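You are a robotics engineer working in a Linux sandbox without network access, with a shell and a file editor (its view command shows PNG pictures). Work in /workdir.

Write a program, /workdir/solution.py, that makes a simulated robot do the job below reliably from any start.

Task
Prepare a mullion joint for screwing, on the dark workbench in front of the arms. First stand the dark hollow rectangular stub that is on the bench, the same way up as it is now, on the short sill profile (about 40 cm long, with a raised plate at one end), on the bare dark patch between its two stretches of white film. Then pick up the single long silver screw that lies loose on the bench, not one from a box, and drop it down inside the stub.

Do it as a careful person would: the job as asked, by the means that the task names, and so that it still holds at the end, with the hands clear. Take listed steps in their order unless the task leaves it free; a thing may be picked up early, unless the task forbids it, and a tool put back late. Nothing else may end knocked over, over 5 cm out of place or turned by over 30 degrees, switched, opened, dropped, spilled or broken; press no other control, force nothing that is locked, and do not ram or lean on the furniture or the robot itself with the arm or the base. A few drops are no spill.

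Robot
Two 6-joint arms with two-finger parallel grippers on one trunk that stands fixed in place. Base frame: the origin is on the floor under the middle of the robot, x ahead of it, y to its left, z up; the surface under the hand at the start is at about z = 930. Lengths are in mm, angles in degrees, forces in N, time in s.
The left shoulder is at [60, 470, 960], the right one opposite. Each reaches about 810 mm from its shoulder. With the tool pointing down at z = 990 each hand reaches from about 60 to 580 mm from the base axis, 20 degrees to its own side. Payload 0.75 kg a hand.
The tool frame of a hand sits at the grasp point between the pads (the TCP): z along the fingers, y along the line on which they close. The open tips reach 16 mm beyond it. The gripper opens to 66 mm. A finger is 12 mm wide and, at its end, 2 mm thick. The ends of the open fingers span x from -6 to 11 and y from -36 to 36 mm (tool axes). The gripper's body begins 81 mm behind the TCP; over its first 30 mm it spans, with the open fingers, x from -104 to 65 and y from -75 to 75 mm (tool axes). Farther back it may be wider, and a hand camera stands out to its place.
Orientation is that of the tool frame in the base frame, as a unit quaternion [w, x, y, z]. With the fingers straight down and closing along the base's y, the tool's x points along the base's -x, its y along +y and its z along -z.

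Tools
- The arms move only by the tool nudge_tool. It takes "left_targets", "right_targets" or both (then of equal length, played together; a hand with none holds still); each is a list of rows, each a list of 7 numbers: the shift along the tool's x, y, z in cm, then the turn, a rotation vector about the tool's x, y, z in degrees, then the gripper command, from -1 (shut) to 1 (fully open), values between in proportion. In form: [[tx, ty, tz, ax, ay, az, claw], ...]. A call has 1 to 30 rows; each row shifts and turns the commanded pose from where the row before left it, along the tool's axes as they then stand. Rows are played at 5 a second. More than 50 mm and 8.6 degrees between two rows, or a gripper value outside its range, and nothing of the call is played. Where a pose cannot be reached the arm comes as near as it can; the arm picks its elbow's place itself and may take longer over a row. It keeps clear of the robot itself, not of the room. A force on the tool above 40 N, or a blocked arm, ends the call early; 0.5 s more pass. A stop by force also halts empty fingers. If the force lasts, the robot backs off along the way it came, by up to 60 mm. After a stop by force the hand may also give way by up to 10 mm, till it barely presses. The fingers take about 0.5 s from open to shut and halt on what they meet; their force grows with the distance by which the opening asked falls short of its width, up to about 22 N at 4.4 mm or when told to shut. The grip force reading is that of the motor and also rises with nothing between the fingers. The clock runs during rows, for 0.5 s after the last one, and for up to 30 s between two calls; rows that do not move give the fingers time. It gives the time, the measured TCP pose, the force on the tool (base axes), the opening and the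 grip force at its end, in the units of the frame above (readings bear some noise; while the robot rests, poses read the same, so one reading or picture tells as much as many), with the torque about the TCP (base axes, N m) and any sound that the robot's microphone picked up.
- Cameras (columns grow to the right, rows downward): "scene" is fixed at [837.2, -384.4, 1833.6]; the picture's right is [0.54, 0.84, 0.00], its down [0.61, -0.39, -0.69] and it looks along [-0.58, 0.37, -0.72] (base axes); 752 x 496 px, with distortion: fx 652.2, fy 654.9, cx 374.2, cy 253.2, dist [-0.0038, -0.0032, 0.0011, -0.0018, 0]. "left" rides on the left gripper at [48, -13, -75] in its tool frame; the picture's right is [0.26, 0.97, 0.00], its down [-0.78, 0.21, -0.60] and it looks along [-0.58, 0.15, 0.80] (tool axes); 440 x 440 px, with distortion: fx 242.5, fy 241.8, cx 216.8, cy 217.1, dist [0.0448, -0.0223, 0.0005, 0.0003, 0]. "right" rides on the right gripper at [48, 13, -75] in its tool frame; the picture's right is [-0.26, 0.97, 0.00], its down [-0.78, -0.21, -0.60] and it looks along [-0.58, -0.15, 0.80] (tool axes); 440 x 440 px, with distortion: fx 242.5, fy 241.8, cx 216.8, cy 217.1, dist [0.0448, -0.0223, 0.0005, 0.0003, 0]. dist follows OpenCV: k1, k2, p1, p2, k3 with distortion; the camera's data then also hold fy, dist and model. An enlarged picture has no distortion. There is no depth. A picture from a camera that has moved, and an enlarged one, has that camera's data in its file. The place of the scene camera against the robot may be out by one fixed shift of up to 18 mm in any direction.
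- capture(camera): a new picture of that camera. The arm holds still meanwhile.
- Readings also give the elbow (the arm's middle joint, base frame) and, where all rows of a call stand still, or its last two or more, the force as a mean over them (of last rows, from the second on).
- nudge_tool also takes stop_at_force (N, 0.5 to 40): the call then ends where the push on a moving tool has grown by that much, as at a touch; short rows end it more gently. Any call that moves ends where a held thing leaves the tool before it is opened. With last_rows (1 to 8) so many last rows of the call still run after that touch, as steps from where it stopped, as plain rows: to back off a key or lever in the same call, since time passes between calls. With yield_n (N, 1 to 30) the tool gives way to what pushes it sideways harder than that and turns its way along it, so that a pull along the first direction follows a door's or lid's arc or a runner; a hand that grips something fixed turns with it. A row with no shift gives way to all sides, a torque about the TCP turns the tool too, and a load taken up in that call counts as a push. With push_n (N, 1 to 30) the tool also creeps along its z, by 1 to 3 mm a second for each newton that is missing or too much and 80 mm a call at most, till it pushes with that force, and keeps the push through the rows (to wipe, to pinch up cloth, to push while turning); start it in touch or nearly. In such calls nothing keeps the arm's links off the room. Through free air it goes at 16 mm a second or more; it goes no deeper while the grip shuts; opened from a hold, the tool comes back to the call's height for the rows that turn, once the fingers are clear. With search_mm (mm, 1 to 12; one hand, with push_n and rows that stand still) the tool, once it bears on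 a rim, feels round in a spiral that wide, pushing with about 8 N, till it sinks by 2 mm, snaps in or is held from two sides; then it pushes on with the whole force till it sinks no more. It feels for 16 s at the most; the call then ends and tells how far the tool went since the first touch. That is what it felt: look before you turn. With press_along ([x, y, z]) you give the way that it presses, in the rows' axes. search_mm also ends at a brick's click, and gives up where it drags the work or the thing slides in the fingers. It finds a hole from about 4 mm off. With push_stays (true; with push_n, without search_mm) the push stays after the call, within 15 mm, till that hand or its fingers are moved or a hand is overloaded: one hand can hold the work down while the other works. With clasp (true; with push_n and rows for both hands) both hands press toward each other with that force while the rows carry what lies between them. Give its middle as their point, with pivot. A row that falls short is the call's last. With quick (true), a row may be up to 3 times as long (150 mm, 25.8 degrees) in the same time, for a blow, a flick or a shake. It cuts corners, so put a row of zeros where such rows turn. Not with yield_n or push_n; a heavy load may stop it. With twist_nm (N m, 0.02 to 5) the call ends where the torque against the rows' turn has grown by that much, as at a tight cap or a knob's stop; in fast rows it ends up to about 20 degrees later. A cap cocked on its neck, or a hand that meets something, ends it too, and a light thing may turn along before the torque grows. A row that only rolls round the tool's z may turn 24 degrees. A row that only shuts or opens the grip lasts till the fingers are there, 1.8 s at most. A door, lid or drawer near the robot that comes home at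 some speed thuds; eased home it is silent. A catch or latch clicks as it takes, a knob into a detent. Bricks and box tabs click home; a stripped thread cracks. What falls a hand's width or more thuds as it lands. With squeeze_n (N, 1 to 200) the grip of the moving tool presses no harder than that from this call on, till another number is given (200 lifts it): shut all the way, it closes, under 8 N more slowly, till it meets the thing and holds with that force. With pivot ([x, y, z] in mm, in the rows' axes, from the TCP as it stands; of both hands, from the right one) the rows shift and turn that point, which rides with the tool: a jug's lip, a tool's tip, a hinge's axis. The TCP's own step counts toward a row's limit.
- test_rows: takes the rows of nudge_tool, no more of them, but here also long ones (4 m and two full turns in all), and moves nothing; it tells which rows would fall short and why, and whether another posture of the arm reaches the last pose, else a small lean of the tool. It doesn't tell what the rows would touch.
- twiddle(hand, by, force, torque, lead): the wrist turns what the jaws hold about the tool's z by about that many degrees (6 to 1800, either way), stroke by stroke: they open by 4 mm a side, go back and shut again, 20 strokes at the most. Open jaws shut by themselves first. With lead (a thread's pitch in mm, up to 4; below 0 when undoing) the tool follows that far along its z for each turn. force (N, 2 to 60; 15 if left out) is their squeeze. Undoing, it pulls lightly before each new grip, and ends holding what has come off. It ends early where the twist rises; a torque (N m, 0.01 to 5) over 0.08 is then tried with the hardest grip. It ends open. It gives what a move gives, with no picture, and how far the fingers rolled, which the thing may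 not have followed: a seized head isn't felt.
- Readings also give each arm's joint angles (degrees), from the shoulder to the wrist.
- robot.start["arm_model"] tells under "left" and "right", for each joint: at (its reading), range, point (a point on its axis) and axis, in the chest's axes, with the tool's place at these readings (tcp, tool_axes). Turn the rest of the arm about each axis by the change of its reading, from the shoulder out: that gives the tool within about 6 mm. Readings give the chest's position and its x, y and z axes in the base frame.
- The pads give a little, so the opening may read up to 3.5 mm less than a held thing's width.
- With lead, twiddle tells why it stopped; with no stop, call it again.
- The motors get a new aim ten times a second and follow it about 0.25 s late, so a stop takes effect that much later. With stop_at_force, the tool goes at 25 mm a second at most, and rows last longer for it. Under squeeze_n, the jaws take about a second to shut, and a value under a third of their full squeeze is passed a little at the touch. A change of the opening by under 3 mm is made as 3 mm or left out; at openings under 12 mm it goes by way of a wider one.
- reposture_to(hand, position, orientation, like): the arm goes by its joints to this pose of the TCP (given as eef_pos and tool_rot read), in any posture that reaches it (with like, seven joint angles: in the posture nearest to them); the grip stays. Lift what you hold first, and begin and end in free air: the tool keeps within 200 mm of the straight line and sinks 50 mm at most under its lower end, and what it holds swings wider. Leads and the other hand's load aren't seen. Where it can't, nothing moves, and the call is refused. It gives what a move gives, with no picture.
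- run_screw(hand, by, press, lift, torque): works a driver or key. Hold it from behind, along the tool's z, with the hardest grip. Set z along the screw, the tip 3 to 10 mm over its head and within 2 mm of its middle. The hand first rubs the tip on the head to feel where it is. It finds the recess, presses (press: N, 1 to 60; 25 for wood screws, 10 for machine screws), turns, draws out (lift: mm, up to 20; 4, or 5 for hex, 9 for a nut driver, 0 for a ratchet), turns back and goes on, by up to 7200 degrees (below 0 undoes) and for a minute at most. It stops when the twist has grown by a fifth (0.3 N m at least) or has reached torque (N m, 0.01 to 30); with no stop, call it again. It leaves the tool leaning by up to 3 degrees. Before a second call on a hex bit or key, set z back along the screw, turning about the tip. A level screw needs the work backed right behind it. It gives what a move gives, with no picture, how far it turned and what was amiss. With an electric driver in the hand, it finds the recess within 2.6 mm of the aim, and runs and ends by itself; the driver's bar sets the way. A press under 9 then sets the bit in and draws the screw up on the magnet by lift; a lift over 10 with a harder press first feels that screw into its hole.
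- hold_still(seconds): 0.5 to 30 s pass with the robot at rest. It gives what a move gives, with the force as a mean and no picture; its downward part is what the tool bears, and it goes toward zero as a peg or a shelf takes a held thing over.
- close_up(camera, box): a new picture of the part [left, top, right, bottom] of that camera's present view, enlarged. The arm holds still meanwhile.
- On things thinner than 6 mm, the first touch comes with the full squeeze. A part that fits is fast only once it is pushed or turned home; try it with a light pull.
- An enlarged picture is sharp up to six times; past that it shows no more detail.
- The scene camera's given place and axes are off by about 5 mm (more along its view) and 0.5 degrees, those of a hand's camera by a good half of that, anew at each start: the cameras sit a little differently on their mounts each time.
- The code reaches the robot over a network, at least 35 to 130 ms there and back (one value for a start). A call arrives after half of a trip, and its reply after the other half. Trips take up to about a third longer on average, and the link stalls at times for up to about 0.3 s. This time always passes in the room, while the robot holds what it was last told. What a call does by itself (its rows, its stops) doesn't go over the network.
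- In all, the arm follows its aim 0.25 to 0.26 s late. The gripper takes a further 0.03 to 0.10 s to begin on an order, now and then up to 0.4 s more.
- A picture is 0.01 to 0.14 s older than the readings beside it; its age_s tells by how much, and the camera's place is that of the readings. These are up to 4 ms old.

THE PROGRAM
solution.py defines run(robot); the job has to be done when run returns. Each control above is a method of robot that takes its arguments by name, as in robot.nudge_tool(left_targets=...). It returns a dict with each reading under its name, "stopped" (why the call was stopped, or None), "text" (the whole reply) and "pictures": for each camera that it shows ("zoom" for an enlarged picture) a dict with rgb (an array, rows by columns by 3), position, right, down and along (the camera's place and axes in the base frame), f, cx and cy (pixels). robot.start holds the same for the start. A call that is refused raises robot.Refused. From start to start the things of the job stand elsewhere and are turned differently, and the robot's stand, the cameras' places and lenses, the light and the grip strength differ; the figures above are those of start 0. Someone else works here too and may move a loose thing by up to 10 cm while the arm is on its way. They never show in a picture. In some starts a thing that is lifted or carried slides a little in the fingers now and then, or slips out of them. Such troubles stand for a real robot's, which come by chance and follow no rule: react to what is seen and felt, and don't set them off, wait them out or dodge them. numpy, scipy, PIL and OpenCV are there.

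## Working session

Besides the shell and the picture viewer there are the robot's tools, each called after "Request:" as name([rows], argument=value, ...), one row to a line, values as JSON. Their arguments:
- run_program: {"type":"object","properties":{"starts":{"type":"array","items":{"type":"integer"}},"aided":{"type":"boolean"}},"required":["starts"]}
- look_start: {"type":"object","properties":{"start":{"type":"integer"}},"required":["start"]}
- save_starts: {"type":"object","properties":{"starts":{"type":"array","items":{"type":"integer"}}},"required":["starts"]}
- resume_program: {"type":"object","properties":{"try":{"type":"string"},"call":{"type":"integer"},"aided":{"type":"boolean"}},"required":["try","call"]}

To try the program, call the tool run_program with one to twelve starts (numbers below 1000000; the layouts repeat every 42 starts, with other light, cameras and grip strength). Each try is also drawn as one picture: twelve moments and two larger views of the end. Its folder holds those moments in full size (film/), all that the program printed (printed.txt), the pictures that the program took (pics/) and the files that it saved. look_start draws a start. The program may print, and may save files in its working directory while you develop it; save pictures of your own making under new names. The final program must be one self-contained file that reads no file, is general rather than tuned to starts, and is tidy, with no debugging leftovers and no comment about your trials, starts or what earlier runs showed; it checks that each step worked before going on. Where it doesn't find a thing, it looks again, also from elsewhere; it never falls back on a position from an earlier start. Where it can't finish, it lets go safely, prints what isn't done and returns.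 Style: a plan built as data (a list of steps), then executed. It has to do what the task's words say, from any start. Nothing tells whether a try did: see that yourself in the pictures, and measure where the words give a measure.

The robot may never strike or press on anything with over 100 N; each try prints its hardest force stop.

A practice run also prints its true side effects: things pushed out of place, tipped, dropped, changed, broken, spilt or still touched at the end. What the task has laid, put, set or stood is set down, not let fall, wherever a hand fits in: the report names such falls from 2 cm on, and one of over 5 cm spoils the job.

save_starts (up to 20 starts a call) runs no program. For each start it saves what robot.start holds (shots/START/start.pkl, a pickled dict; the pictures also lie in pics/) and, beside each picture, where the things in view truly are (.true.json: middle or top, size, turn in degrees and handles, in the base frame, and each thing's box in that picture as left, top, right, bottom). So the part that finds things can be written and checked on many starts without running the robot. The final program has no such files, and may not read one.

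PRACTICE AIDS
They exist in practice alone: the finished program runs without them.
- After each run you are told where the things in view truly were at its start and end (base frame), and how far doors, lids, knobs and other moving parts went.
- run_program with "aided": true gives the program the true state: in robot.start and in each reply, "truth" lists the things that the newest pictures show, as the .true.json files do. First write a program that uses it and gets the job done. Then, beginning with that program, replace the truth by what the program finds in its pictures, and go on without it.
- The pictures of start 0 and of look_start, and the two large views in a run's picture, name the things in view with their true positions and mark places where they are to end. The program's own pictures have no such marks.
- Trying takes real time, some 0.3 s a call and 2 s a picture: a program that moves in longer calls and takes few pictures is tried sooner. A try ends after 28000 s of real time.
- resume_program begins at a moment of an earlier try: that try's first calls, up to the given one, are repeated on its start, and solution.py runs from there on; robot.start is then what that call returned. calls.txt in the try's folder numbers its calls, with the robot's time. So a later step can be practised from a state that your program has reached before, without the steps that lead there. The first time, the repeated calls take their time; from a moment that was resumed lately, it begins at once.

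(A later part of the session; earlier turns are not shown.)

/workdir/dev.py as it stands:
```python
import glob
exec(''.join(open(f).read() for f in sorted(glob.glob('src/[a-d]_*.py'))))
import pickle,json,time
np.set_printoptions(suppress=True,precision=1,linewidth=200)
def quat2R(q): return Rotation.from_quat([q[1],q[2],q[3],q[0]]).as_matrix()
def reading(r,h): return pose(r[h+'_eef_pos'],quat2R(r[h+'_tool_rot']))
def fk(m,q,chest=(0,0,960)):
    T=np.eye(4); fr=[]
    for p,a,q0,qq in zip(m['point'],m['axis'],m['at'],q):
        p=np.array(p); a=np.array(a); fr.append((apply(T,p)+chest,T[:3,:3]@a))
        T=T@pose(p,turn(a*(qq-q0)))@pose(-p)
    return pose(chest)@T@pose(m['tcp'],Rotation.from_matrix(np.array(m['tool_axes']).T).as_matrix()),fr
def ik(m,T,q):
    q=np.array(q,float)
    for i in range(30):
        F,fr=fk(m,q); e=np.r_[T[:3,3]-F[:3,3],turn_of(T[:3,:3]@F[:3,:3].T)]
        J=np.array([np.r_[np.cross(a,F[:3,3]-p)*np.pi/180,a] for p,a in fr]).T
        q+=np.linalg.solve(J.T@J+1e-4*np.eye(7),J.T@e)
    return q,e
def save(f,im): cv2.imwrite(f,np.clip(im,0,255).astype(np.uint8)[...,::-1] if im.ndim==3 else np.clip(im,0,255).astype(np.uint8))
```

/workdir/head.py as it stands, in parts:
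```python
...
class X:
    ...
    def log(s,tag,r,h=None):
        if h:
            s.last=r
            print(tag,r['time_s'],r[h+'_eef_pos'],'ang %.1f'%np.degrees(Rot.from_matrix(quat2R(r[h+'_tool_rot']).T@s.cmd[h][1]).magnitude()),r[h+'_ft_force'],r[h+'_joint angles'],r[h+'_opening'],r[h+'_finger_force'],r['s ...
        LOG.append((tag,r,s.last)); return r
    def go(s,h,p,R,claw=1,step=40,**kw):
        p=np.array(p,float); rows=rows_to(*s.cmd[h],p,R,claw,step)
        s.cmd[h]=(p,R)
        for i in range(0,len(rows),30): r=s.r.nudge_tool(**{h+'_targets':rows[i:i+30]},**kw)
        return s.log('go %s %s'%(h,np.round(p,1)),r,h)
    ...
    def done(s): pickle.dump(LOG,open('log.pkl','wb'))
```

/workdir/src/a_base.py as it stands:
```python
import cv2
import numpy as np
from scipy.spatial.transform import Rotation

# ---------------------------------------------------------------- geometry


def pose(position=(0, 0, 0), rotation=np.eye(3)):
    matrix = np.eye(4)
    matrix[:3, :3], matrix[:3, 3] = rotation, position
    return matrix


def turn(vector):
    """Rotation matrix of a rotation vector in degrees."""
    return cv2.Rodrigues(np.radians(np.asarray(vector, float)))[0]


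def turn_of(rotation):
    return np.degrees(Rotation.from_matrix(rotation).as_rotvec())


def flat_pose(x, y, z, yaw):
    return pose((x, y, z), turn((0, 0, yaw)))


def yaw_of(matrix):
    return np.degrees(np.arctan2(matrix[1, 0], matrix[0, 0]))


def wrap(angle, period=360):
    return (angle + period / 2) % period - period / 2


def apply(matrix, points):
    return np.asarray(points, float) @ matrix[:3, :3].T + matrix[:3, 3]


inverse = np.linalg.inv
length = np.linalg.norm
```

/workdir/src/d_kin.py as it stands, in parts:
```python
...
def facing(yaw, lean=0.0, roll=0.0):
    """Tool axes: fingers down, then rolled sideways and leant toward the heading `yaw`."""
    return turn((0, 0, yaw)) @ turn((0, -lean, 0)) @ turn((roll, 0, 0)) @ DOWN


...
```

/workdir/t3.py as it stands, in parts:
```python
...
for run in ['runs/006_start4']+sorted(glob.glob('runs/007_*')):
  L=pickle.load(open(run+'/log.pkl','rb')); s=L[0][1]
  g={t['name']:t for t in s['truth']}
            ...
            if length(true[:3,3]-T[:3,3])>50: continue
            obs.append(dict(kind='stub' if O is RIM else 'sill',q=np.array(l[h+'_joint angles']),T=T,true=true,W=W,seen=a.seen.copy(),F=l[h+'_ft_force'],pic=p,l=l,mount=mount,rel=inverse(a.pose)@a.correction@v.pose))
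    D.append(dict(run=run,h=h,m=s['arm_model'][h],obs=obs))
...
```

```bash
cd /workdir; cat > t6.py <<'E'
from dev import *
import re
np.set_printoptions(precision=2)
J=[0,1,3,4,5,6]
# commanded orientation is not logged: use position only (J1,J2,J4 from wrist) on run 004 and 007
for run in ['runs/007_start14','runs/007_start29']:
  L=pickle.load(open(run+'/log.pkl','rb')); s=L[0][1]; prev={h:np.array(s[h+'_joint angles']) for h in('left','right')}; last=None
  for t,r,l in L:
    if not t.startswith('go'): continue
    h=t.split()[1]; p=np.array([float(x) for x in re.findall(r'[-\d.e+]+',t[t.index('['):])]); q=np.array(r[h+'_joint angles'])
    if t!=last: dq=q-prev[h]; e0=np.array(r[h+'_eef_pos'])-p
    else: print(h[0],'q',q[J].round(0).astype(int).tolist(),'moved',dq[J].round(0).astype(int).tolist(),'err',e0,'->',np.array(r[h+'_eef_pos'])-p,'F',r[h+'_ft_force'])
    prev[h]=q; last=t
E
python3 t6.py
```

```text
l q [42, 8, 87, 41, 62, -69] moved [-18, -17, 53, 41, -61, -129] err [-0.6  2.2  8.4] -> [-0.8  2.2  8.3] F [0.0, -0.6, 5.3]
l q [55, 29, 45, 9, 94, -38] moved [13, 21, -41, -32, 32, 31] err [-0.2  2.8  3.5] -> [0.2 2.1 4.3] F [-13.5, 20.2, -11.8]
l q [64, 7, 82, -6, 63, 13] moved [8, -22, 37, -15, -31, 50] err [  2.6  -1.9 -10.5] -> [  2.7  -1.6 -10.8] F [8.9, -16.2, 5.9]
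l q [67, 10, 79, -13, 63, 26] moved [2, 3, -3, -6, 1, 13] err [-1.1  4.1  3. ] -> [-1.2  3.7  2.8] F [-4.9, 16.3, -7.3]
l q [78, 5, 93, -39, 56, 62] moved [11, -5, 14, -26, -7, 36] err [  1.2  -2.4 -10.2] -> [  1.1  -2.  -10. ] F [4.7, -17.1, 2.7]
l q [66, 30, 38, -10, 100, 36] moved [-11, 24, -54, 29, 43, -26] err [-1.8  1.9  2.7] -> [-1.7  1.5  3.2] F [-11.4, 22.5, -13.1]
l q [76, 18, 63, -25, 84, 56] moved [10, -12, 25, -15, -16, 20] err [  1.2  -4.  -12.4] -> [  1.4  -3.7 -12.2] F [4.7, -20.8, 8.0]
l q [76, 21, 61, -27, 84, 64] moved [0, 3, -1, -2, 0, 8] err [-2.2  3.   3.1] -> [-1.1  1.8  2.5] F [-6.3, 19.0, -8.2]
l q [29, 28, 45, 10, 78, -17] moved [-47, 6, -16, 36, -6, -81] err [-1.7  3.   1.3] -> [-1.1  3.   1.6] F [-21.9, 9.6, -11.6]
l q [34, 31, 46, -2, 73, 4] moved [6, 3, 1, -11, -5, 22] err [-1.1  3.4  3.3] -> [-0.6  3.3  1.9] F [-16.6, 11.7, -6.7]
l q [41, 16, 79, -22, 46, 32] moved [7, -15, 33, -19, -27, 27] err [  4.6  -0.7 -15.3] -> [  3.7  -0.2 -16. ] F [16.4, -12.5, 2.4]
r q [88, 26, 57, -46, 98, 88] moved [90, 44, -31, -46, -13, 89] err [-1.4 -2.4  1.3] -> [-1.1 -2.3  1.7] F [1.1, -17.4, -5.8]
r q [74, 13, 74, -25, 76, 56] moved [-15, -12, 17, 20, -22, -32] err [-0.4  3.2 -9.6] -> [-0.5  3.  -9.9] F [4.6, 17.5, 5.2]
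r q [84, 3, 94, -43, 66, 73] moved [10, -10, 19, -18, -9, 17] err [ 1.3  2.3 -8.1] -> [ 0.3  1.8 -8.3] F [1.9, 15.9, 4.3]
r q [65, 24, 49, -9, 95, 36] moved [-18, 20, -44, 34, 29, -37] err [-0.5 -0.8  2.7] -> [-0.3 -0.8  2.6] F [-4.4, -7.5, -4.2]
r q [61, 0, 85, -2, 66, 4] moved [-4, -23, 36, 7, -29, -32] err [ 1.5  2.7 -7.1] -> [ 1.1  2.3 -7.3] F [7.0, 14.4, 7.5]
r q [51, 1, 83, 14, 69, -28] moved [-10, 0, -2, 16, 3, -32] err [-1.8 -3.1  1.8] -> [-1.8 -3.   1.9] F [-9.4, -9.6, -8.0]
r q [39, -6, 102, 38, 56, -60] moved [-12, -7, 19, 24, -12, -31] err [ 1.8  1.  -5.5] -> [ 1.7  0.6 -5.6] F [10.9, 8.5, 3.9]
r q [31, 22, 65, 45, 92, -88] moved [-8, 28, -37, 7, 35, -28] err [-2.  -1.6  1.5] -> [-1.1 -1.5  1.8] F [-16.2, -9.3, -7.6]
r q [58, 34, 41, -30, 98, 75] moved [27, 12, -24, -75, 6, 162] err [-0.3 -1.7  1.8] -> [-0.1 -1.2  1.9] F [-12.1, -22.7, -10.6]
r q [50, 24, 57, -13, 86, 40] moved [-9, -11, 16, 17, -12, -35] err [  2.4   2.7 -12.5] -> [  2.3   2.6 -12.6] F [11.9, 15.8, 5.1]
r q [44, 37, 32, -5, 102, 26] moved [-5, 13, -24, 8, 16, -13] err [-2.1 -1.9  0.1] -> [-1.2 -1.   2. ] F [-20.2, -18.3, -12.8]
l q [33, 26, 59, 40, 76, -66] moved [33, 44, -30, 40, -34, -66] err [ 0.2  3.6 -2.6] -> [ 1.5  2.2 -2.6] F [-18.7, 12.6, -8.1]
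l q [39, 26, 64, 36, 65, -59] moved [6, 0, 5, -3, -11, 8] err [  3.6  -0.4 -15. ] -> [  3.4  -1.  -16. ] F [16.6, -12.5, 5.1]
l q [48, 31, 48, 12, 75, -25] moved [10, 5, -16, -24, 10, 33] err [ 0.9  1.6 -2.2] -> [ 1.5  1.9 -2.6] F [-16.8, 20.3, -10.7]
l q [50, 29, 54, 8, 71, -17] moved [2, -1, 5, -4, -4, 8] err [  4.3  -2.1 -24.6] -> [  4.2  -1.4 -24. ] F [8.8, -9.5, -1.4]
l q [51, 29, 54, 6, 70, -13] moved [1, 0, 0, -2, 0, 4] err [  4.   -2.  -23.6] -> [  4.   -1.8 -23.5] F [18.9, -22.6, 8.2]
l q [53, 7, 89, 2, 42, -4] moved [2, -22, 34, -4, -28, 9] err [  5.2  -3.2 -16. ] -> [  4.5  -2.3 -16.3] F [12.0, -14.5, 4.3]
l q [55, 14, 80, -4, 42, 4] moved [2, 7, -8, -5, 0, 8] err [ 0.8  3.8 -1.5] -> [ 1.6  2.8 -1.4] F [-9.5, 15.7, -6.3]
l q [72, 24, 65, -40, 69, 65] moved [18, 10, -15, -37, 27, 61] err [ 0.5  2.8 -3.5] -> [ 0.6  3.  -3.2] F [-5.7, 20.9, -7.7]
r q [64, 24, 52, -27, 90, 62] moved [65, 42, -36, -28, -20, 62] err [-0.5 -3.1  2. ] -> [-0.4 -3.   2.1] F [-9.0, -17.7, -9.0]
r q [60, 18, 68, -22, 74, 48] moved [-4, -6, 15, 4, -15, -14] err [  1.8   3.  -12.6] -> [  1.7   2.9 -13.4] F [11.1, 20.7, 6.9]
r q [63, 7, 91, -36, 53, 56] moved [3, -12, 23, -14, -22, 8] err [ 3.   2.3 -9.8] -> [  3.    1.8 -10.4] F [8.2, 16.8, 4.7]
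r q [60, 3, 96, -30, 45, 44] moved [-3, -3, 4, 6, -7, -12] err [ 1.6  2.6 -9.8] -> [ 1.6  2.5 -9.9] F [7.9, 16.1, 3.5]
r q [50, 7, 79, -2, 64, 4] moved [-10, 4, -17, 28, 18, -40] err [-1.9 -2.1  1.6] -> [-1.8 -2.1  1.6] F [-10.3, -11.1, -8.0]
r q [48, 29, 40, 2, 96, -6] moved [-2, 22, -39, 4, 32, -11] err [-1.6 -1.1  2.9] -> [-1.3 -0.9  3.2] F [-19.6, -19.0, -14.7]
r q [42, 16, 74, 14, 66, -30] moved [-6, -13, 34, 12, -30, -23] err [  3.5   3.8 -13.1] -> [  2.5   4.  -13.6] F [16.1, 16.0, 5.5]
r q [33, 19, 57, 25, 87, -55] moved [-9, 3, -16, 10, 20, -25] err [-1.8 -0.5  2.2] -> [-1.3 -0.5  3.4] F [-15.1, -9.6, -10.2]
r q [47, 38, 41, -26, 65, 39] moved [13, 18, -15, -51, -23, 93] err [-0.8 -1.   1.7] -> [ 0.4 -1.4  2.7] F [-19.5, -22.7, -11.0]
r q [40, 38, 41, -11, 58, 15] moved [-7, 0, 1, 16, -7, -23] err [-1.2  0.6 -3.1] -> [-1.3  1.  -2.2] F [-18.9, -15.1, -8.2]
r q [26, 36, 40, 25, 65, -36] moved [-14, -2, -1, 36, 8, -51] err [-0.5 -0.1  1.5] -> [-0.5 -0.3  1.8] F [-23.8, -9.6, -9.9]
r q [31, 37, 33, -9, 107, 66] moved [5, 0, -8, -35, 41, 101] err [-1.   0.5  0.6] -> [-0.9  0.1  0.2] F [-20.4, -11.9, -10.9]
r q [35, 20, 65, -14, 83, 48] moved [4, -17, 33, -5, -23, -17] err [  1.9   1.1 -14.6] -> [  1.8   1.3 -14.5] F [18.7, 13.6, 6.4]
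r q [27, 13, 75, -1, 74, 4] moved [-8, -6, 9, 13, -10, -44] err [  3.    1.8 -13.3] -> [  2.9   1.8 -13.2] F [15.1, 8.3, 3.9]
```

```bash
cd /workdir; sed -i "s/LOG.append((tag,r,s.last)); return r/LOG.append((tag,r,s.last)); r['cmd']=dict(s.cmd); return r/; s/^            print(tag,r\['time_s'\]/            if r['stopped']: print(tag,r['time_s']/" head.py
(cat src/a_base.py src/b_view.py src/c_find.py src/d_kin.py head.py; cat <<'E'
def run(robot):
    x=X(robot); h='left'; R=facing(-40,10); p=np.array([450.,110,1090]); u=np.array([np.cos(np.radians(-42.7)),np.sin(np.radians(-42.7)),0]); z=np.array([0,0,1.]); w=np.cross(z,u)
    x.go('right',[300,-470,1170],facing(0))
    x.go(h,p,R)
    for d in [-1,-1,-1,-2,-2,-4,-4,-8,-8,-16,1,1,2,2,4,4,8,8,-8,-8,8,-3,3,-3,3]:
        p=p+d*z; x.go(h,p,R)
    for d in [2,2,-2,-2,-4,-4,4,4]:
        p=p+d*u; x.go(h,p,R)
    for d in [2,2,2,-2,-2,-2,-4]:
        p=p+d*w; x.go(h,p,R)
    p=p-30*z; x.go(h,p,R,step=1.01)
    p=p+30*z; x.go(h,p,R,step=1.01)
    p=p-30*z; x.go(h,p,R,stop_at_force=40)
    x.done()
E
) > solution.py
cat > t7.py <<'E'
from dev import *
import sys
np.set_printoptions(precision=2)
J=[0,1,3,4,5,6]
L=pickle.load(open(sys.argv[1]+'/log.pkl','rb')); s=L[0][1]; h='left'; m=s['arm_model'][h]; pq=None; pc=None
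for t,r,l in L:
    if not t.startswith('go left'): continue
    q=np.array(r[h+'_joint angles']); c=pose(*r['cmd'][h]); qc,e=ik(m,c,q)
    if pq is not None: print('%5.1f'%r['time_s'],'step',(c[:3,3]-pc).round(0),'dqc',(qc-pq)[[0,1,3,5]].round(1),'q-qc',(q-qc)[[0,1,3,5]].round(1),'err',(np.array(r[h+'_eef_pos'])-c[:3,3]).round(1),'F',np.round(r[h+'_ft_force']),r['stopped'] or '')
    pq=qc; pc=c[:3,3]
E
```

```text
(no output)
```

Request:
run_program(starts=[29], aided=true)

```text
start 29: the program ran to its end; ended at 52 s after 45 calls; force stops 0; side effects: none; picture: runs/008_start29/film.png
truly, at the start (base frame, mm): grey mullion stub middle [434.0, -45.0, 955.0], turned 1.0 degrees; sill profile top top [650.0, -60.0, 975.0], turned 180.0 degrees; long screw middle [536.0, -239.0, 934.0], turned 84.0 degrees; front sill screw middle [650.0, -250.0, 964.0], turned 180.0 degrees; short sill profile middle [650.0, -150.0, 952.0], turned 180.0 degrees; rear sill screw middle [650.0, -310.0, 964.0], turned 180.0 degrees
truly, at the end (base frame, mm): grey mullion stub middle [434.0, -45.0, 955.0], turned 1.0 degrees; sill profile top top [650.0, -60.0, 975.0], turned 180.0 degrees; long screw middle [536.0, -239.0, 934.0], turned 84.0 degrees; sill end channel middle [648.0, 54.0, 959.0], slid to 9.0 (shut 0.0, open 20.0); second connector far cheek middle [730.0, 181.0, 947.0], slid to 3.2 (shut 0.0, open 3.0); second connector screw middle [730.0, 200.0, 959.0], turned to 1800.0 degrees (shut 0.0, open 1800.0); mullion connector middle [730.0, 200.0, 945.0], turned 180.0 degrees; second connector near cheek middle [730.0, 219.0, 947.0], slid to 3.2 (shut 0.0, open 3.0); short sill profile middle [650.0, -150.0, 952.0], turned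 180.0 degrees; hand screwdriver middle [745.0, 349.0, 945.0], turned -12.0 degrees; front sill screw middle [650.0, -250.0, 964.0], turned 180.0 degrees; grey air screwdriver direction switch middle [660.0, -490.0, 953.0], slid to 0.0 (shut 0.0, open 12.0); rear sill screw middle [650.0, -310.0, 964.0], turned 180.0 degrees; scrap tin middle [660.0, -630.0, 960.0], turned -180.0 degrees
truly, parts that move: grey air screwdriver direction switch slides from 0 (shut) to 12 (open) mm: 0 at the start, 0 to 0 on the way, 0 at the end; grey air screwdriver spindle turns from 0 (shut) to 360 (open) degrees: 0 at the start, 0 to 0 on the way, 0 at the end; sill end channel slides from 0 (shut) to 20 (open) mm: 9 at the start, 9 to 9 on the way, 9 at the end; second connector screw turns from 0 (shut) to 1800 (open) degrees: 1800 at the start, 1800 to 1800 on the way, 1800 at the end; second connector far cheek slides from 0 (shut) to 3 (open) mm: 3.2 at the start, 3.2 to 3.2 on the way, 3.2 at the end; second connector near cheek slides from 0 (shut) to 3 (open) mm: 3.2 at the start, 3.2 to 3.2 on the way, 3.2 at the end
```

```bash
cd /workdir; python3 t7.py $(ls -d runs/* | tail -1) | sed 's/  */ /g'
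```

```text
 5.7 step [ 0. 0. -1.] dqc [-0. -0.2 0.5 -0.3] q-qc [ 0.2 1.2 -2.1 1.2] err [ 1.2 -1.4 0.2] F [ 6. -5. 9.] 
 6.5 step [ 0. 0. -1.] dqc [-0. -0.2 0.5 -0.3] q-qc [ 0.2 1.3 -1.4 0.7] err [ 1.4 -1.7 -4.3] F [11. -9. 9.] 
 7.3 step [ 0. 0. -1.] dqc [-0. -0.2 0.5 -0.3] q-qc [ 0.2 1.4 -1.3 0.6] err [ 1.9 -2.2 -6.2] F [ 11. -12. 10.] 
 8.1 step [ 0. 0. -2.] dqc [-0. -0.3 1. -0.6] q-qc [ 0.2 1.6 -1.1 0.6] err [ 2.3 -2.3 -10.1] F [ 16. -15. 11.] 
 8.9 step [ 0. 0. -2.] dqc [-0. -0.3 0.9 -0.6] q-qc [ 0.2 1.9 -1.2 0.6] err [ 2.8 -2.6 -11.7] F [ 17. -16. 12.] 
 9.7 step [ 0. 0. -4.] dqc [-0. -0.5 1.8 -1.2] q-qc [ 0.2 2.4 -0.6 0.3] err [ 3.2 -3.2 -19.5] F [ 24. -24. 12.] 
 10.6 step [ 0. 0. -4.] dqc [-0. -0.5 1.6 -1.2] q-qc [ 0.2 2.5 -0.4 0.3] err [ 3.2 -2.9 -20.7] F [ 25. -25. 11.] 
 11.4 step [ 0. 0. -8.] dqc [-0. -0.8 3. -2.2] q-qc [ 0.2 2.4 -0.3 0.2] err [ 2.9 -2.7 -20.9] F [ 24. -23. 10.] 
 12.2 step [ 0. 0. -8.] dqc [-0. -0.7 2.7 -2. ] q-qc [ 0.2 2.4 -0.2 0.1] err [ 2.7 -2.3 -21.3] F [ 24. -23. 10.] 
 13.0 step [ 0. 0. -16.] dqc [-0. -1. 4.7 -3.8] q-qc [ 0.1 2.5 -0.3 0.2] err [ 3.1 -1.5 -20.7] F [ 22. -22. 8.] 
 13.8 step [0. 0. 1.] dqc [ 0. 0. -0.3 0.2] q-qc [ 0.1 2.3 0.1 -0.2] err [ 3.1 -1.3 -21.8] F [ 6. -6. -3.] 
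 14.6 step [0. 0. 1.] dqc [ 0. 0. -0.3 0.2] q-qc [ 0.1 2.3 0.4 -0.3] err [ 3. -1.1 -22.5] F [ 8. -8. -2.] 
 15.3 step [0. 0. 2.] dqc [ 0. 0.1 -0.6 0.5] q-qc [ 0.1 2.2 0.4 -0.1] err [ 2.6 -0.9 -22. ] F [-1. 1. -8.] 
 16.1 step [0. 0. 2.] dqc [ 0. 0.1 -0.6 0.5] q-qc [ 0.1 2.1 0.4 -0.1] err [ 2.2 -0.6 -21. ] F [-2. 2. -9.] 
 16.9 step [0. 0. 4.] dqc [ 0. 0.2 -1.2 0.9] q-qc [ 0.1 1.7 0.8 -0.3] err [ 1.8 -0.4 -20.6] F [-4. 3. -8.] 
 17.7 step [0. 0. 4.] dqc [ 0. 0.3 -1.2 1. ] q-qc [ 0.1 1.5 0.6 -0.3] err [ 2. -0.5 -17.2] F [-6. 5. -9.] 
 18.5 step [0. 0. 8.] dqc [ 0. 0.6 -2.6 2. ] q-qc [ 0.1 0.9 0.8 -0.4] err [ 1.4 0.2 -13.1] F [-10. 9. -10.] 
 19.3 step [0. 0. 8.] dqc [ 0. 0.8 -2.9 2.1] q-qc [ 0.1 0.2 0.8 -0.5] err [ 0.7 0.9 -6.3] F [-16. 16. -12.] 
 20.1 step [ 0. 0. -8.] dqc [-0. -0.8 2.9 -2.1] q-qc [ 0.1 0.9 -0.3 0.2] err [ 2. -0.4 -7. ] F [ 11. -10. 8.] 
 20.9 step [ 0. 0. -8.] dqc [-0. -0.6 2.6 -2. ] q-qc [ 0.1 1.5 -0.7 0.4] err [ 2.7 -1.3 -10.2] F [ 16. -13. 9.] 
 21.7 step [0. 0. 8.] dqc [ 0. 0.6 -2.6 2. ] q-qc [ 0.1 0.9 0.7 -0.4] err [ 1.5 -0.3 -12.4] F [-11. 10. -10.] 
 22.5 step [ 0. 0. -3.] dqc [-0. -0.2 1. -0.8] q-qc [ 0.1 1.2 -0.4 0.3] err [ 1.6 -0.4 -8.9] F [ 1. -1. 2.] 
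 23.3 step [0. 0. 3.] dqc [ 0. 0.2 -1. 0.8] q-qc [ 0.1 0.9 0.1 -0. ] err [ 1.9 -0.3 -9.2] F [-13. 13. -12.] 
 24.1 step [ 0. 0. -3.] dqc [-0. -0.2 1. -0.8] q-qc [ 0.1 1.1 -0.5 0.2] err [ 2.3 -1. -7.6] F [ 14. -12. 9.] 
 24.9 step [0. 0. 3.] dqc [ 0. 0.2 -1. 0.8] q-qc [ 0.1 0.9 0.2 -0.1] err [ 1.6 -0.5 -9.6] F [-13. 14. -11.] 
 25.7 step [ 1. -1. 0.] dqc [-0. 0.7 -1.2 0.5] q-qc [ 0.1 0.3 0.2 -0. ] err [ 0.6 0.5 -3.5] F [-19. 18. -12.] 
 26.5 step [ 1. -1. 0.] dqc [-0. 0.7 -1.2 0.5] q-qc [ 0.1 0.1 0.1 -0. ] err [ 0.5 0.4 -1.2] F [-20. 19. -14.] 
 27.3 step [-1. 1. 0.] dqc [ 0. -0.7 1.2 -0.5] q-qc [ 0.1 0.9 -1.1 0.5] err [ 1.9 -0.9 -1.3] F [ 5. -5. 6.] 
 28.1 step [-1. 1. 0.] dqc [ 0. -0.7 1.2 -0.5] q-qc [ 0.1 1.4 -0.8 0.4] err [ 2.3 -1.5 -9.1] F [ 14. -13. 10.] 
 28.9 step [-3. 3. 0.] dqc [ 0. -1.3 2.2 -0.9] q-qc [ 0.1 2.6 -0.8 0.4] err [ 4. -2.9 -20.6] F [ 24. -21. 10.] 
 29.6 step [-3. 3. 0.] dqc [ 0. -1.2 2.1 -0.8] q-qc [ 0.1 2.7 -0.8 0.4] err [ 3.9 -2.9 -19.7] F [ 23. -21. 9.] 
 30.4 step [ 3. -3. 0.] dqc [-0. 1.2 -2.1 0.8] q-qc [0.1 1.3 0. 0.1] err [ 1.7 -0.7 -12.8] F [ -9. 10. -10.] 
 31.2 step [ 3. -3. 0.] dqc [-0. 1.3 -2.2 0.9] q-qc [ 0.1 0.1 0.2 -0. ] err [ 0.2 0.5 -2. ] F [-20. 18. -13.] 
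 32.0 step [1. 1. 0.] dqc [-0.2 -0. 0. -0. ] q-qc [ 0.3 0.1 -0.2 0.2] err [-0.7 -0.6 -0.7] F [-21. 18. -14.] 
 32.8 step [1. 1. 0.] dqc [-0.2 0. -0. -0. ] q-qc [ 0.3 0.2 -0.3 0.3] err [-0. -0.1 -0.6] F [-9. 7. -4.] 
 33.6 step [1. 1. 0.] dqc [-0.2 0. -0. 0. ] q-qc [ 0.3 0.2 -0.3 0.3] err [-0.5 -0.7 -0.5] F [-11. 8. -6.] 
 34.4 step [-1. -1. 0.] dqc [ 0.2 -0. 0. -0. ] q-qc [ 0.1 0.2 -0.3 0.3] err [ 1. 0.8 -0.6] F [-6. 6. -1.] 
 35.2 step [-1. -1. 0.] dqc [ 0.2 -0. 0. 0. ] q-qc [-0.1 0.2 -0.3 0.2] err [ 1.6 1.5 -1. ] F [ 2. -1. 5.] 
 36.0 step [-1. -1. 0.] dqc [ 0.2 0. -0. 0. ] q-qc [-0. 0.2 -0.2 0.2] err [ 1.3 1.2 -1.3] F [ 0. -1. 5.] 
 36.8 step [-3. -3. 0.] dqc [ 0.5 0. -0. 0. ] q-qc [ 0. 0.2 -0.2 0.2] err [ 0.8 0.7 -1.5] F [-0. 1. 3.] 
 43.4 step [ 0. 0. -30.] dqc [-0. -1.8 8.8 -7.1] q-qc [ 0. 1.8 -0.2 0.1] err [ 2.3 -0.9 -15.8] F [ 16. -16. 7.] 
 50.0 step [ 0. 0. 30.] dqc [ 0. 1.8 -8.8 7.1] q-qc [0.1 0.2 0. 0.1] err [ 0.5 0.1 -2.7] F [-19. 18. -13.] 
 51.8 step [ 0. 0. -30.] dqc [-0. -1.8 8.8 -7.1] q-qc [ 0.1 1.9 -1.4 0.8] err [ 3. -2.1 -9.9] F [ 14. -14. 6.] 
```

```bash
cd /workdir; (cat src/a_base.py src/b_view.py src/c_find.py src/d_kin.py head.py; cat <<'E'
def run(robot):
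    x=X(robot); h='left'; R=facing(-40,10); p=np.array([450.,110,1050]); u=np.array([np.cos(np.radians(-42.7)),np.sin(np.radians(-42.7)),0]); z=np.array([0,0,1.]); w=np.cross(z,u)
    x.go(h,p,R)
    for c in (0,-0.5,-0.7,-1,-0.7,-0.5):
        r=x.go(h,p,R,c); r2=x.go(h,p,R,c); print(c,r['left_opening'],r2['left_opening'],r2['left_finger_force'])
    p[2]=995; x.go(h,p,R,c)
    for d in [-5]*12+[40,40]:
        p=p+d*z; x.go(h,p,R,c)
    p[2]=995; x.go(h,p,R,c)
    p[2]=920; r=x.go(h,p,R,c,stop_at_force=10); print(r['text'])
    x.go(h,p,R,c)
    p=p-30*u+100*z; x.go(h,p,R,c); p=p+30*u; x.go(h,p,R,c)
    p=p-160*z; r=x.go(h,p,R,c,step=8);  print(r['text'])
    x.go(h,p,R,c)
    p=p-30*u+100*z; x.go(h,p,R,c); p=p+30*u; x.go(h,p,R,c)
    x.done()
E
) > solution.py
```

```text
(no output)
```

Request:
run_program(starts=[29], aided=true)

```text
start 29: the program ran to its end; ended at 40 s after 37 calls; force stops 1, the hardest at 53 N; side effects: none; picture: runs/009_start29/film.png
truly, at the start (base frame, mm): grey mullion stub middle [434.0, -45.0, 955.0], turned 1.0 degrees; sill profile top top [650.0, -60.0, 975.0], turned 180.0 degrees; long screw middle [536.0, -239.0, 934.0], turned 84.0 degrees; front sill screw middle [650.0, -250.0, 964.0], turned 180.0 degrees; short sill profile middle [650.0, -150.0, 952.0], turned 180.0 degrees; rear sill screw middle [650.0, -310.0, 964.0], turned 180.0 degrees
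truly, at the end (base frame, mm): grey mullion stub middle [434.0, -45.0, 955.0], turned 1.0 degrees; sill profile top top [650.0, -60.0, 975.0], turned 180.0 degrees; long screw middle [536.0, -239.0, 934.0], turned 84.0 degrees; sill end channel middle [648.0, 54.0, 959.0], slid to 9.0 (shut 0.0, open 20.0); second connector far cheek middle [730.0, 181.0, 947.0], slid to 3.2 (shut 0.0, open 3.0); second connector screw middle [730.0, 200.0, 959.0], turned to 1800.0 degrees (shut 0.0, open 1800.0); mullion connector middle [730.0, 200.0, 945.0], turned 180.0 degrees; second connector near cheek middle [730.0, 219.0, 947.0], slid to 3.2 (shut 0.0, open 3.0); short sill profile middle [650.0, -150.0, 952.0], turned 180.0 degrees; hand screwdriver middle [745.0, 349.0, 945.0], turned -12.0 degrees; front sill screw middle [650.0, -250.0, 964.0], turned 180.0 degrees; rear sill screw middle [650.0, -310.0, 964.0], turned 180.0 degrees
truly, parts that move: sill end channel slides from 0 (shut) to 20 (open) mm: 9 at the start, 9 to 9 on the way, 9 at the end; second connector far cheek slides from 0 (shut) to 3 (open) mm: 3.2 at the start, 3.2 to 3.2 on the way, 3.2 at the end; second connector screw turns from 0 (shut) to 1800 (open) degrees: 1800 at the start, 1800 to 1800 on the way, 1800 at the end; second connector near cheek slides from 0 (shut) to 3 (open) mm: 3.2 at the start, 3.2 to 3.2 on the way, 3.2 at the end
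 10.0 10.0 0.0
-0.5 15.9 15.9 0.1
go left [450. 110. 920.] 29.5 [449.8, 111.7, 948.8] ang 0.6 [-14.2, 13.4, -6.2] [43.0, 29.3, 0.0, 69.7, -1.1, 71.2, 3.2] 15.9 0.0 stopped in row 2 (left hand): the force on the tool changed by as much as was asked; the commanded pose now lies on the row's line, as far along as the tool got
time_s: 29.5
left_eef_pos: [449.8, 111.7, 948.8]
left_tool_rot: [0.083, 0.341, 0.936, -0.025]
left_ft_force: [-14.2, 13.4, -6.2]
left_moment: [-0.25, -0.18, 0.05]
left_opening: 15.9
left_finger_force: 0.0
left_joint angles: [43.0, 29.3, 0.0, 69.7, -1.1, 71.2, 3.2]
left_elbow: [205.1, 334.1, 1192.1]
right_eef_pos: [297.7, -190.9, 1167.6]
right_tool_rot: [-0.001, -0.002, 1.0, -0.004]
right_ft_force: [-2.1, -2.8, -2.9]
right_moment: [0.13, -0.1, 0.05]
right_opening: 66.0
right_finger_force: 0.1
right_joint angles: [49.7, 6.2, 0.0, 61.2, -0.3, 113.1, 49.4]
right_elbow: [119.0, -400.0, 1251.9]
left joints allow a turn about the tool's z of: [170.0, -170.0]
chest position: [-0.1, -0.1, 960.1]
chest axes: [[1.0, 0.0, 0.0], [0.0, 1.0, 0.0], [0.0, 0.0, 1.0]]
stopped in row 2 (left hand): the force on the tool changed by as much as was asked; the commanded pose now lies on the row's line, as far along as the tool got
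go left [450. 110. 860.] 36.9 [451.4, 110.9, 947.0] ang 2.7 [-10.6, 10.1, -5.4] [43.0, 27.9, 0.0, 72.7, -1.3, 66.9, 3.5] 15.9 0.1 stopped in row 20 (left hand): the force on the tool passed its limit at 53 N (the readings are from after the stop); the commanded pose is now the measured one
time_s: 36.9
left_eef_pos: [451.4, 110.9, 947.0]
left_tool_rot: [0.105, 0.339, 0.935, -0.033]
left_ft_force: [-10.6, 10.1, -5.4]
left_moment: [-0.31, -0.17, 0.05]
left_opening: 15.9
left_finger_force: 0.1
left_joint angles: [43.0, 27.9, 0.0, 72.7, -1.3, 66.9, 3.5]
left_elbow: [201.1, 338.0, 1197.0]
right_eef_pos: [297.5, -190.8, 1167.6]
right_tool_rot: [-0.001, -0.002, 1.0, -0.004]
right_ft_force: [1.0, 0.9, 0.9]
right_moment: [-0.01, 0.03, 0.03]
right_opening: 66.0
right_finger_force: 0.1
right_joint angles: [49.8, 6.2, 0.0, 61.2, -0.3, 113.1, 49.4]
right_elbow: [119.0, -400.0, 1251.9]
left joints allow a turn about the tool's z of: [170.0, -170.0]
chest position: [-0.1, -0.1, 960.1]
chest axes: [[1.0, -0.0001, 0.0], [0.0001, 1.0, 0.0], [0.0, 0.0, 1.0]]
stops so far: 1, the hardest at 53 N
stopped in row 20 (left hand): the force on the tool passed its limit at 53 N (the readings are from after the stop); the commanded pose is now the measured one
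```

```bash
cd /workdir; sed -i "s/'F',np.round/'z',r[h+'_eef_pos'][2],'F',np.round/" t7.py; python3 t7.py $(ls -d runs/* | tail -1) | sed 's/  */ /g' | tail -n +13
```

```text
 14.3 step [ 0. 0. -55.] dqc [ -0. -1.3 12.8 -11.4] q-qc [ 0.1 2.1 -1.4 0.9] err [ 2.5 -1.1 -11.9] z 983.1 F [ 16. -15. 5.] 
 15.2 step [ 0. 0. -5.] dqc [-0. 0. 0.9 -0.9] q-qc [ 0.1 2. -0.8 0.5] err [ 2. -0.4 -14.5] z 975.5 F [ 14. -14. 3.] 
 16.0 step [ 0. 0. -5.] dqc [-0. 0. 0.9 -0.9] q-qc [ 0.1 2. -1. 0.7] err [ 2.2 -0.3 -12.7] z 972.3 F [ 15. -15. 4.] 
 16.8 step [ 0. 0. -5.] dqc [-0. 0.1 0.9 -0.9] q-qc [ 0.1 1.9 -0.5 0.4] err [ 1.5 0.4 -15.2] z 964.8 F [ 17. -16. 4.] 
 17.6 step [ 0. 0. -5.] dqc [-0. 0.1 0.8 -0.9] q-qc [ 0.1 1.7 -0.4 0.3] err [ 1.4 0.5 -14.6] z 960.4 F [ 16. -16. 3.] 
 18.4 step [ 0. 0. -5.] dqc [-0. 0.1 0.8 -0.9] q-qc [ 0.1 1.6 -0.5 0.4] err [ 1.6 0.4 -12.4] z 957.6 F [ 14. -15. 3.] 
 19.2 step [ 0. 0. -5.] dqc [-0. 0.1 0.8 -0.9] q-qc [ 0.1 1.5 -0.3 0.1] err [ 1.4 0.7 -12.5] z 952.5 F [ 14. -13. 4.] 
 20.0 step [ 0. 0. -5.] dqc [-0. 0.1 0.7 -0.9] q-qc [ 0.1 1.4 -0.4 0.2] err [ 1.7 0.6 -10.5] z 949.5 F [ 12. -12. 4.] 
 20.8 step [ 0. 0. -5.] dqc [-0. 0.1 0.7 -0.9] q-qc [-0. 1.2 -0.4 0.2] err [ 1.7 0.4 -8.4] z 946.6 F [ 11. -12. 7.] 
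 21.6 step [ 0. 0. -5.] dqc [-0. 0.2 0.7 -0.9] q-qc [-0. 0.7 -0.5 0.4] err [ 1.6 0.5 -3.4] z 946.6 F [ 13. -10. 10.] 
 22.4 step [ 0. 0. -5.] dqc [-0. 0.2 0.7 -0.8] q-qc [-0. 0.2 -0.8 0.7] err [1.6 0.6 1.6] z 946.6 F [ 9. -10. 14.] 
 23.2 step [ 0. 0. -5.] dqc [-0. 0.2 0.7 -0.8] q-qc [-0. -0.3 -0.9 0.9] err [1.6 0.7 6.6] z 946.6 F [ 7. -7. 18.] 
 24.0 step [ 0. 0. -5.] dqc [-0. 0.2 0.6 -0.8] q-qc [-0. -0.9 -0.7 0.8] err [ 1.5 0.8 11.6] z 946.6 F [ 6. -6. 20.] 
 24.8 step [ 0. 0. 40.] dqc [ 0. -1.2 -5.7 6.9] q-qc [ 0.1 0.5 0.7 -0.4] err [-0.1 1.6 -8.6] z 966.4 F [-11. 11. -5.] 
 25.6 step [ 0. 0. 40.] dqc [ 0. -0.1 -7.5 7.6] q-qc [ 0.1 0.7 0.5 -0.4] err [ 0.8 0.8 -9.3] z 1005.7 F [-12. 11. -7.] 
 26.4 step [ 0. 0. -20.] dqc [-0. -0.1 4. -3.9] q-qc [ 0.1 0.7 -0.9 0.5] err [ 2. -0.4 -2.1] z 992.9 F [ 8. -6. 6.] 
 29.5 step [ 0. 0. -75.] dqc [ -0. 2.1 11. -13.1] q-qc [ 0.1 -1.5 -3.2 4.8] err [-0.2 1.7 28.8] z 948.8 F [-14. 13. -6.] stopped in row 2 (left hand): the force on the tool changed by as much as was asked; the commanded pose now lies on the row's line, as far along as the tool got
 30.3 step [0. 0. 0.] dqc [ 0. -0. 0. 0.] q-qc [ 0.1 -1.4 -3.9 5.6] err [-0.5 1.7 31.8] z 951.8 F [-15. 16. -4.] 
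 31.5 step [-22. 20. 100.] dqc [ 0. -9.1 -4.5 13.6] q-qc [ 0.2 2.9 -7.2 6.9] err [ 2.4 -1.8 13. ] z 1033.0 F [ 1. -0. -8.] 
 32.4 step [ 22. -20. 0.] dqc [ -0. 7.2 -11.6 4.4] q-qc [ 0.3 1.2 -8.5 7.6] err [-1.7 0.4 33.4] z 1053.4 F [-20. 18. -10.] 
 36.9 step [ 0. 0. -160.] dqc [ -0. 5.8 21.4 -27.1] q-qc [ 0.1 -6.8 -5.4 9.6] err [ 1.4 0.9 87. ] z 947.0 F [-11. 10. -5.] stopped in row 20 (left hand): the force on the tool passed its limit at 53 N (the readings are from after the stop); the commanded pose is now the measured one
 37.6 step [0. 0. 0.] dqc [-0. -0. 0. -0.] q-qc [ 0.1 -6.8 -5.4 9.7] err [ 1.2 1.1 87.1] z 947.1 F [-11. 10. -5.] 
 38.8 step [-22. 20. 100.] dqc [ 0. -11.8 -0.2 11.9] q-qc [ 0.3 -2. -10.3 11.5] err [-0.5 1.1 70.2] z 1030.2 F [ 1. 0. -8.] 
 39.8 step [ 22. -20. 0.] dqc [ -0. 6.3 -10.3 3.9] q-qc [ 0.3 -3.9 -11. 11.9] err [-4.7 4.8 92.5] z 1052.5 F [-15. 15. -9.] 
```

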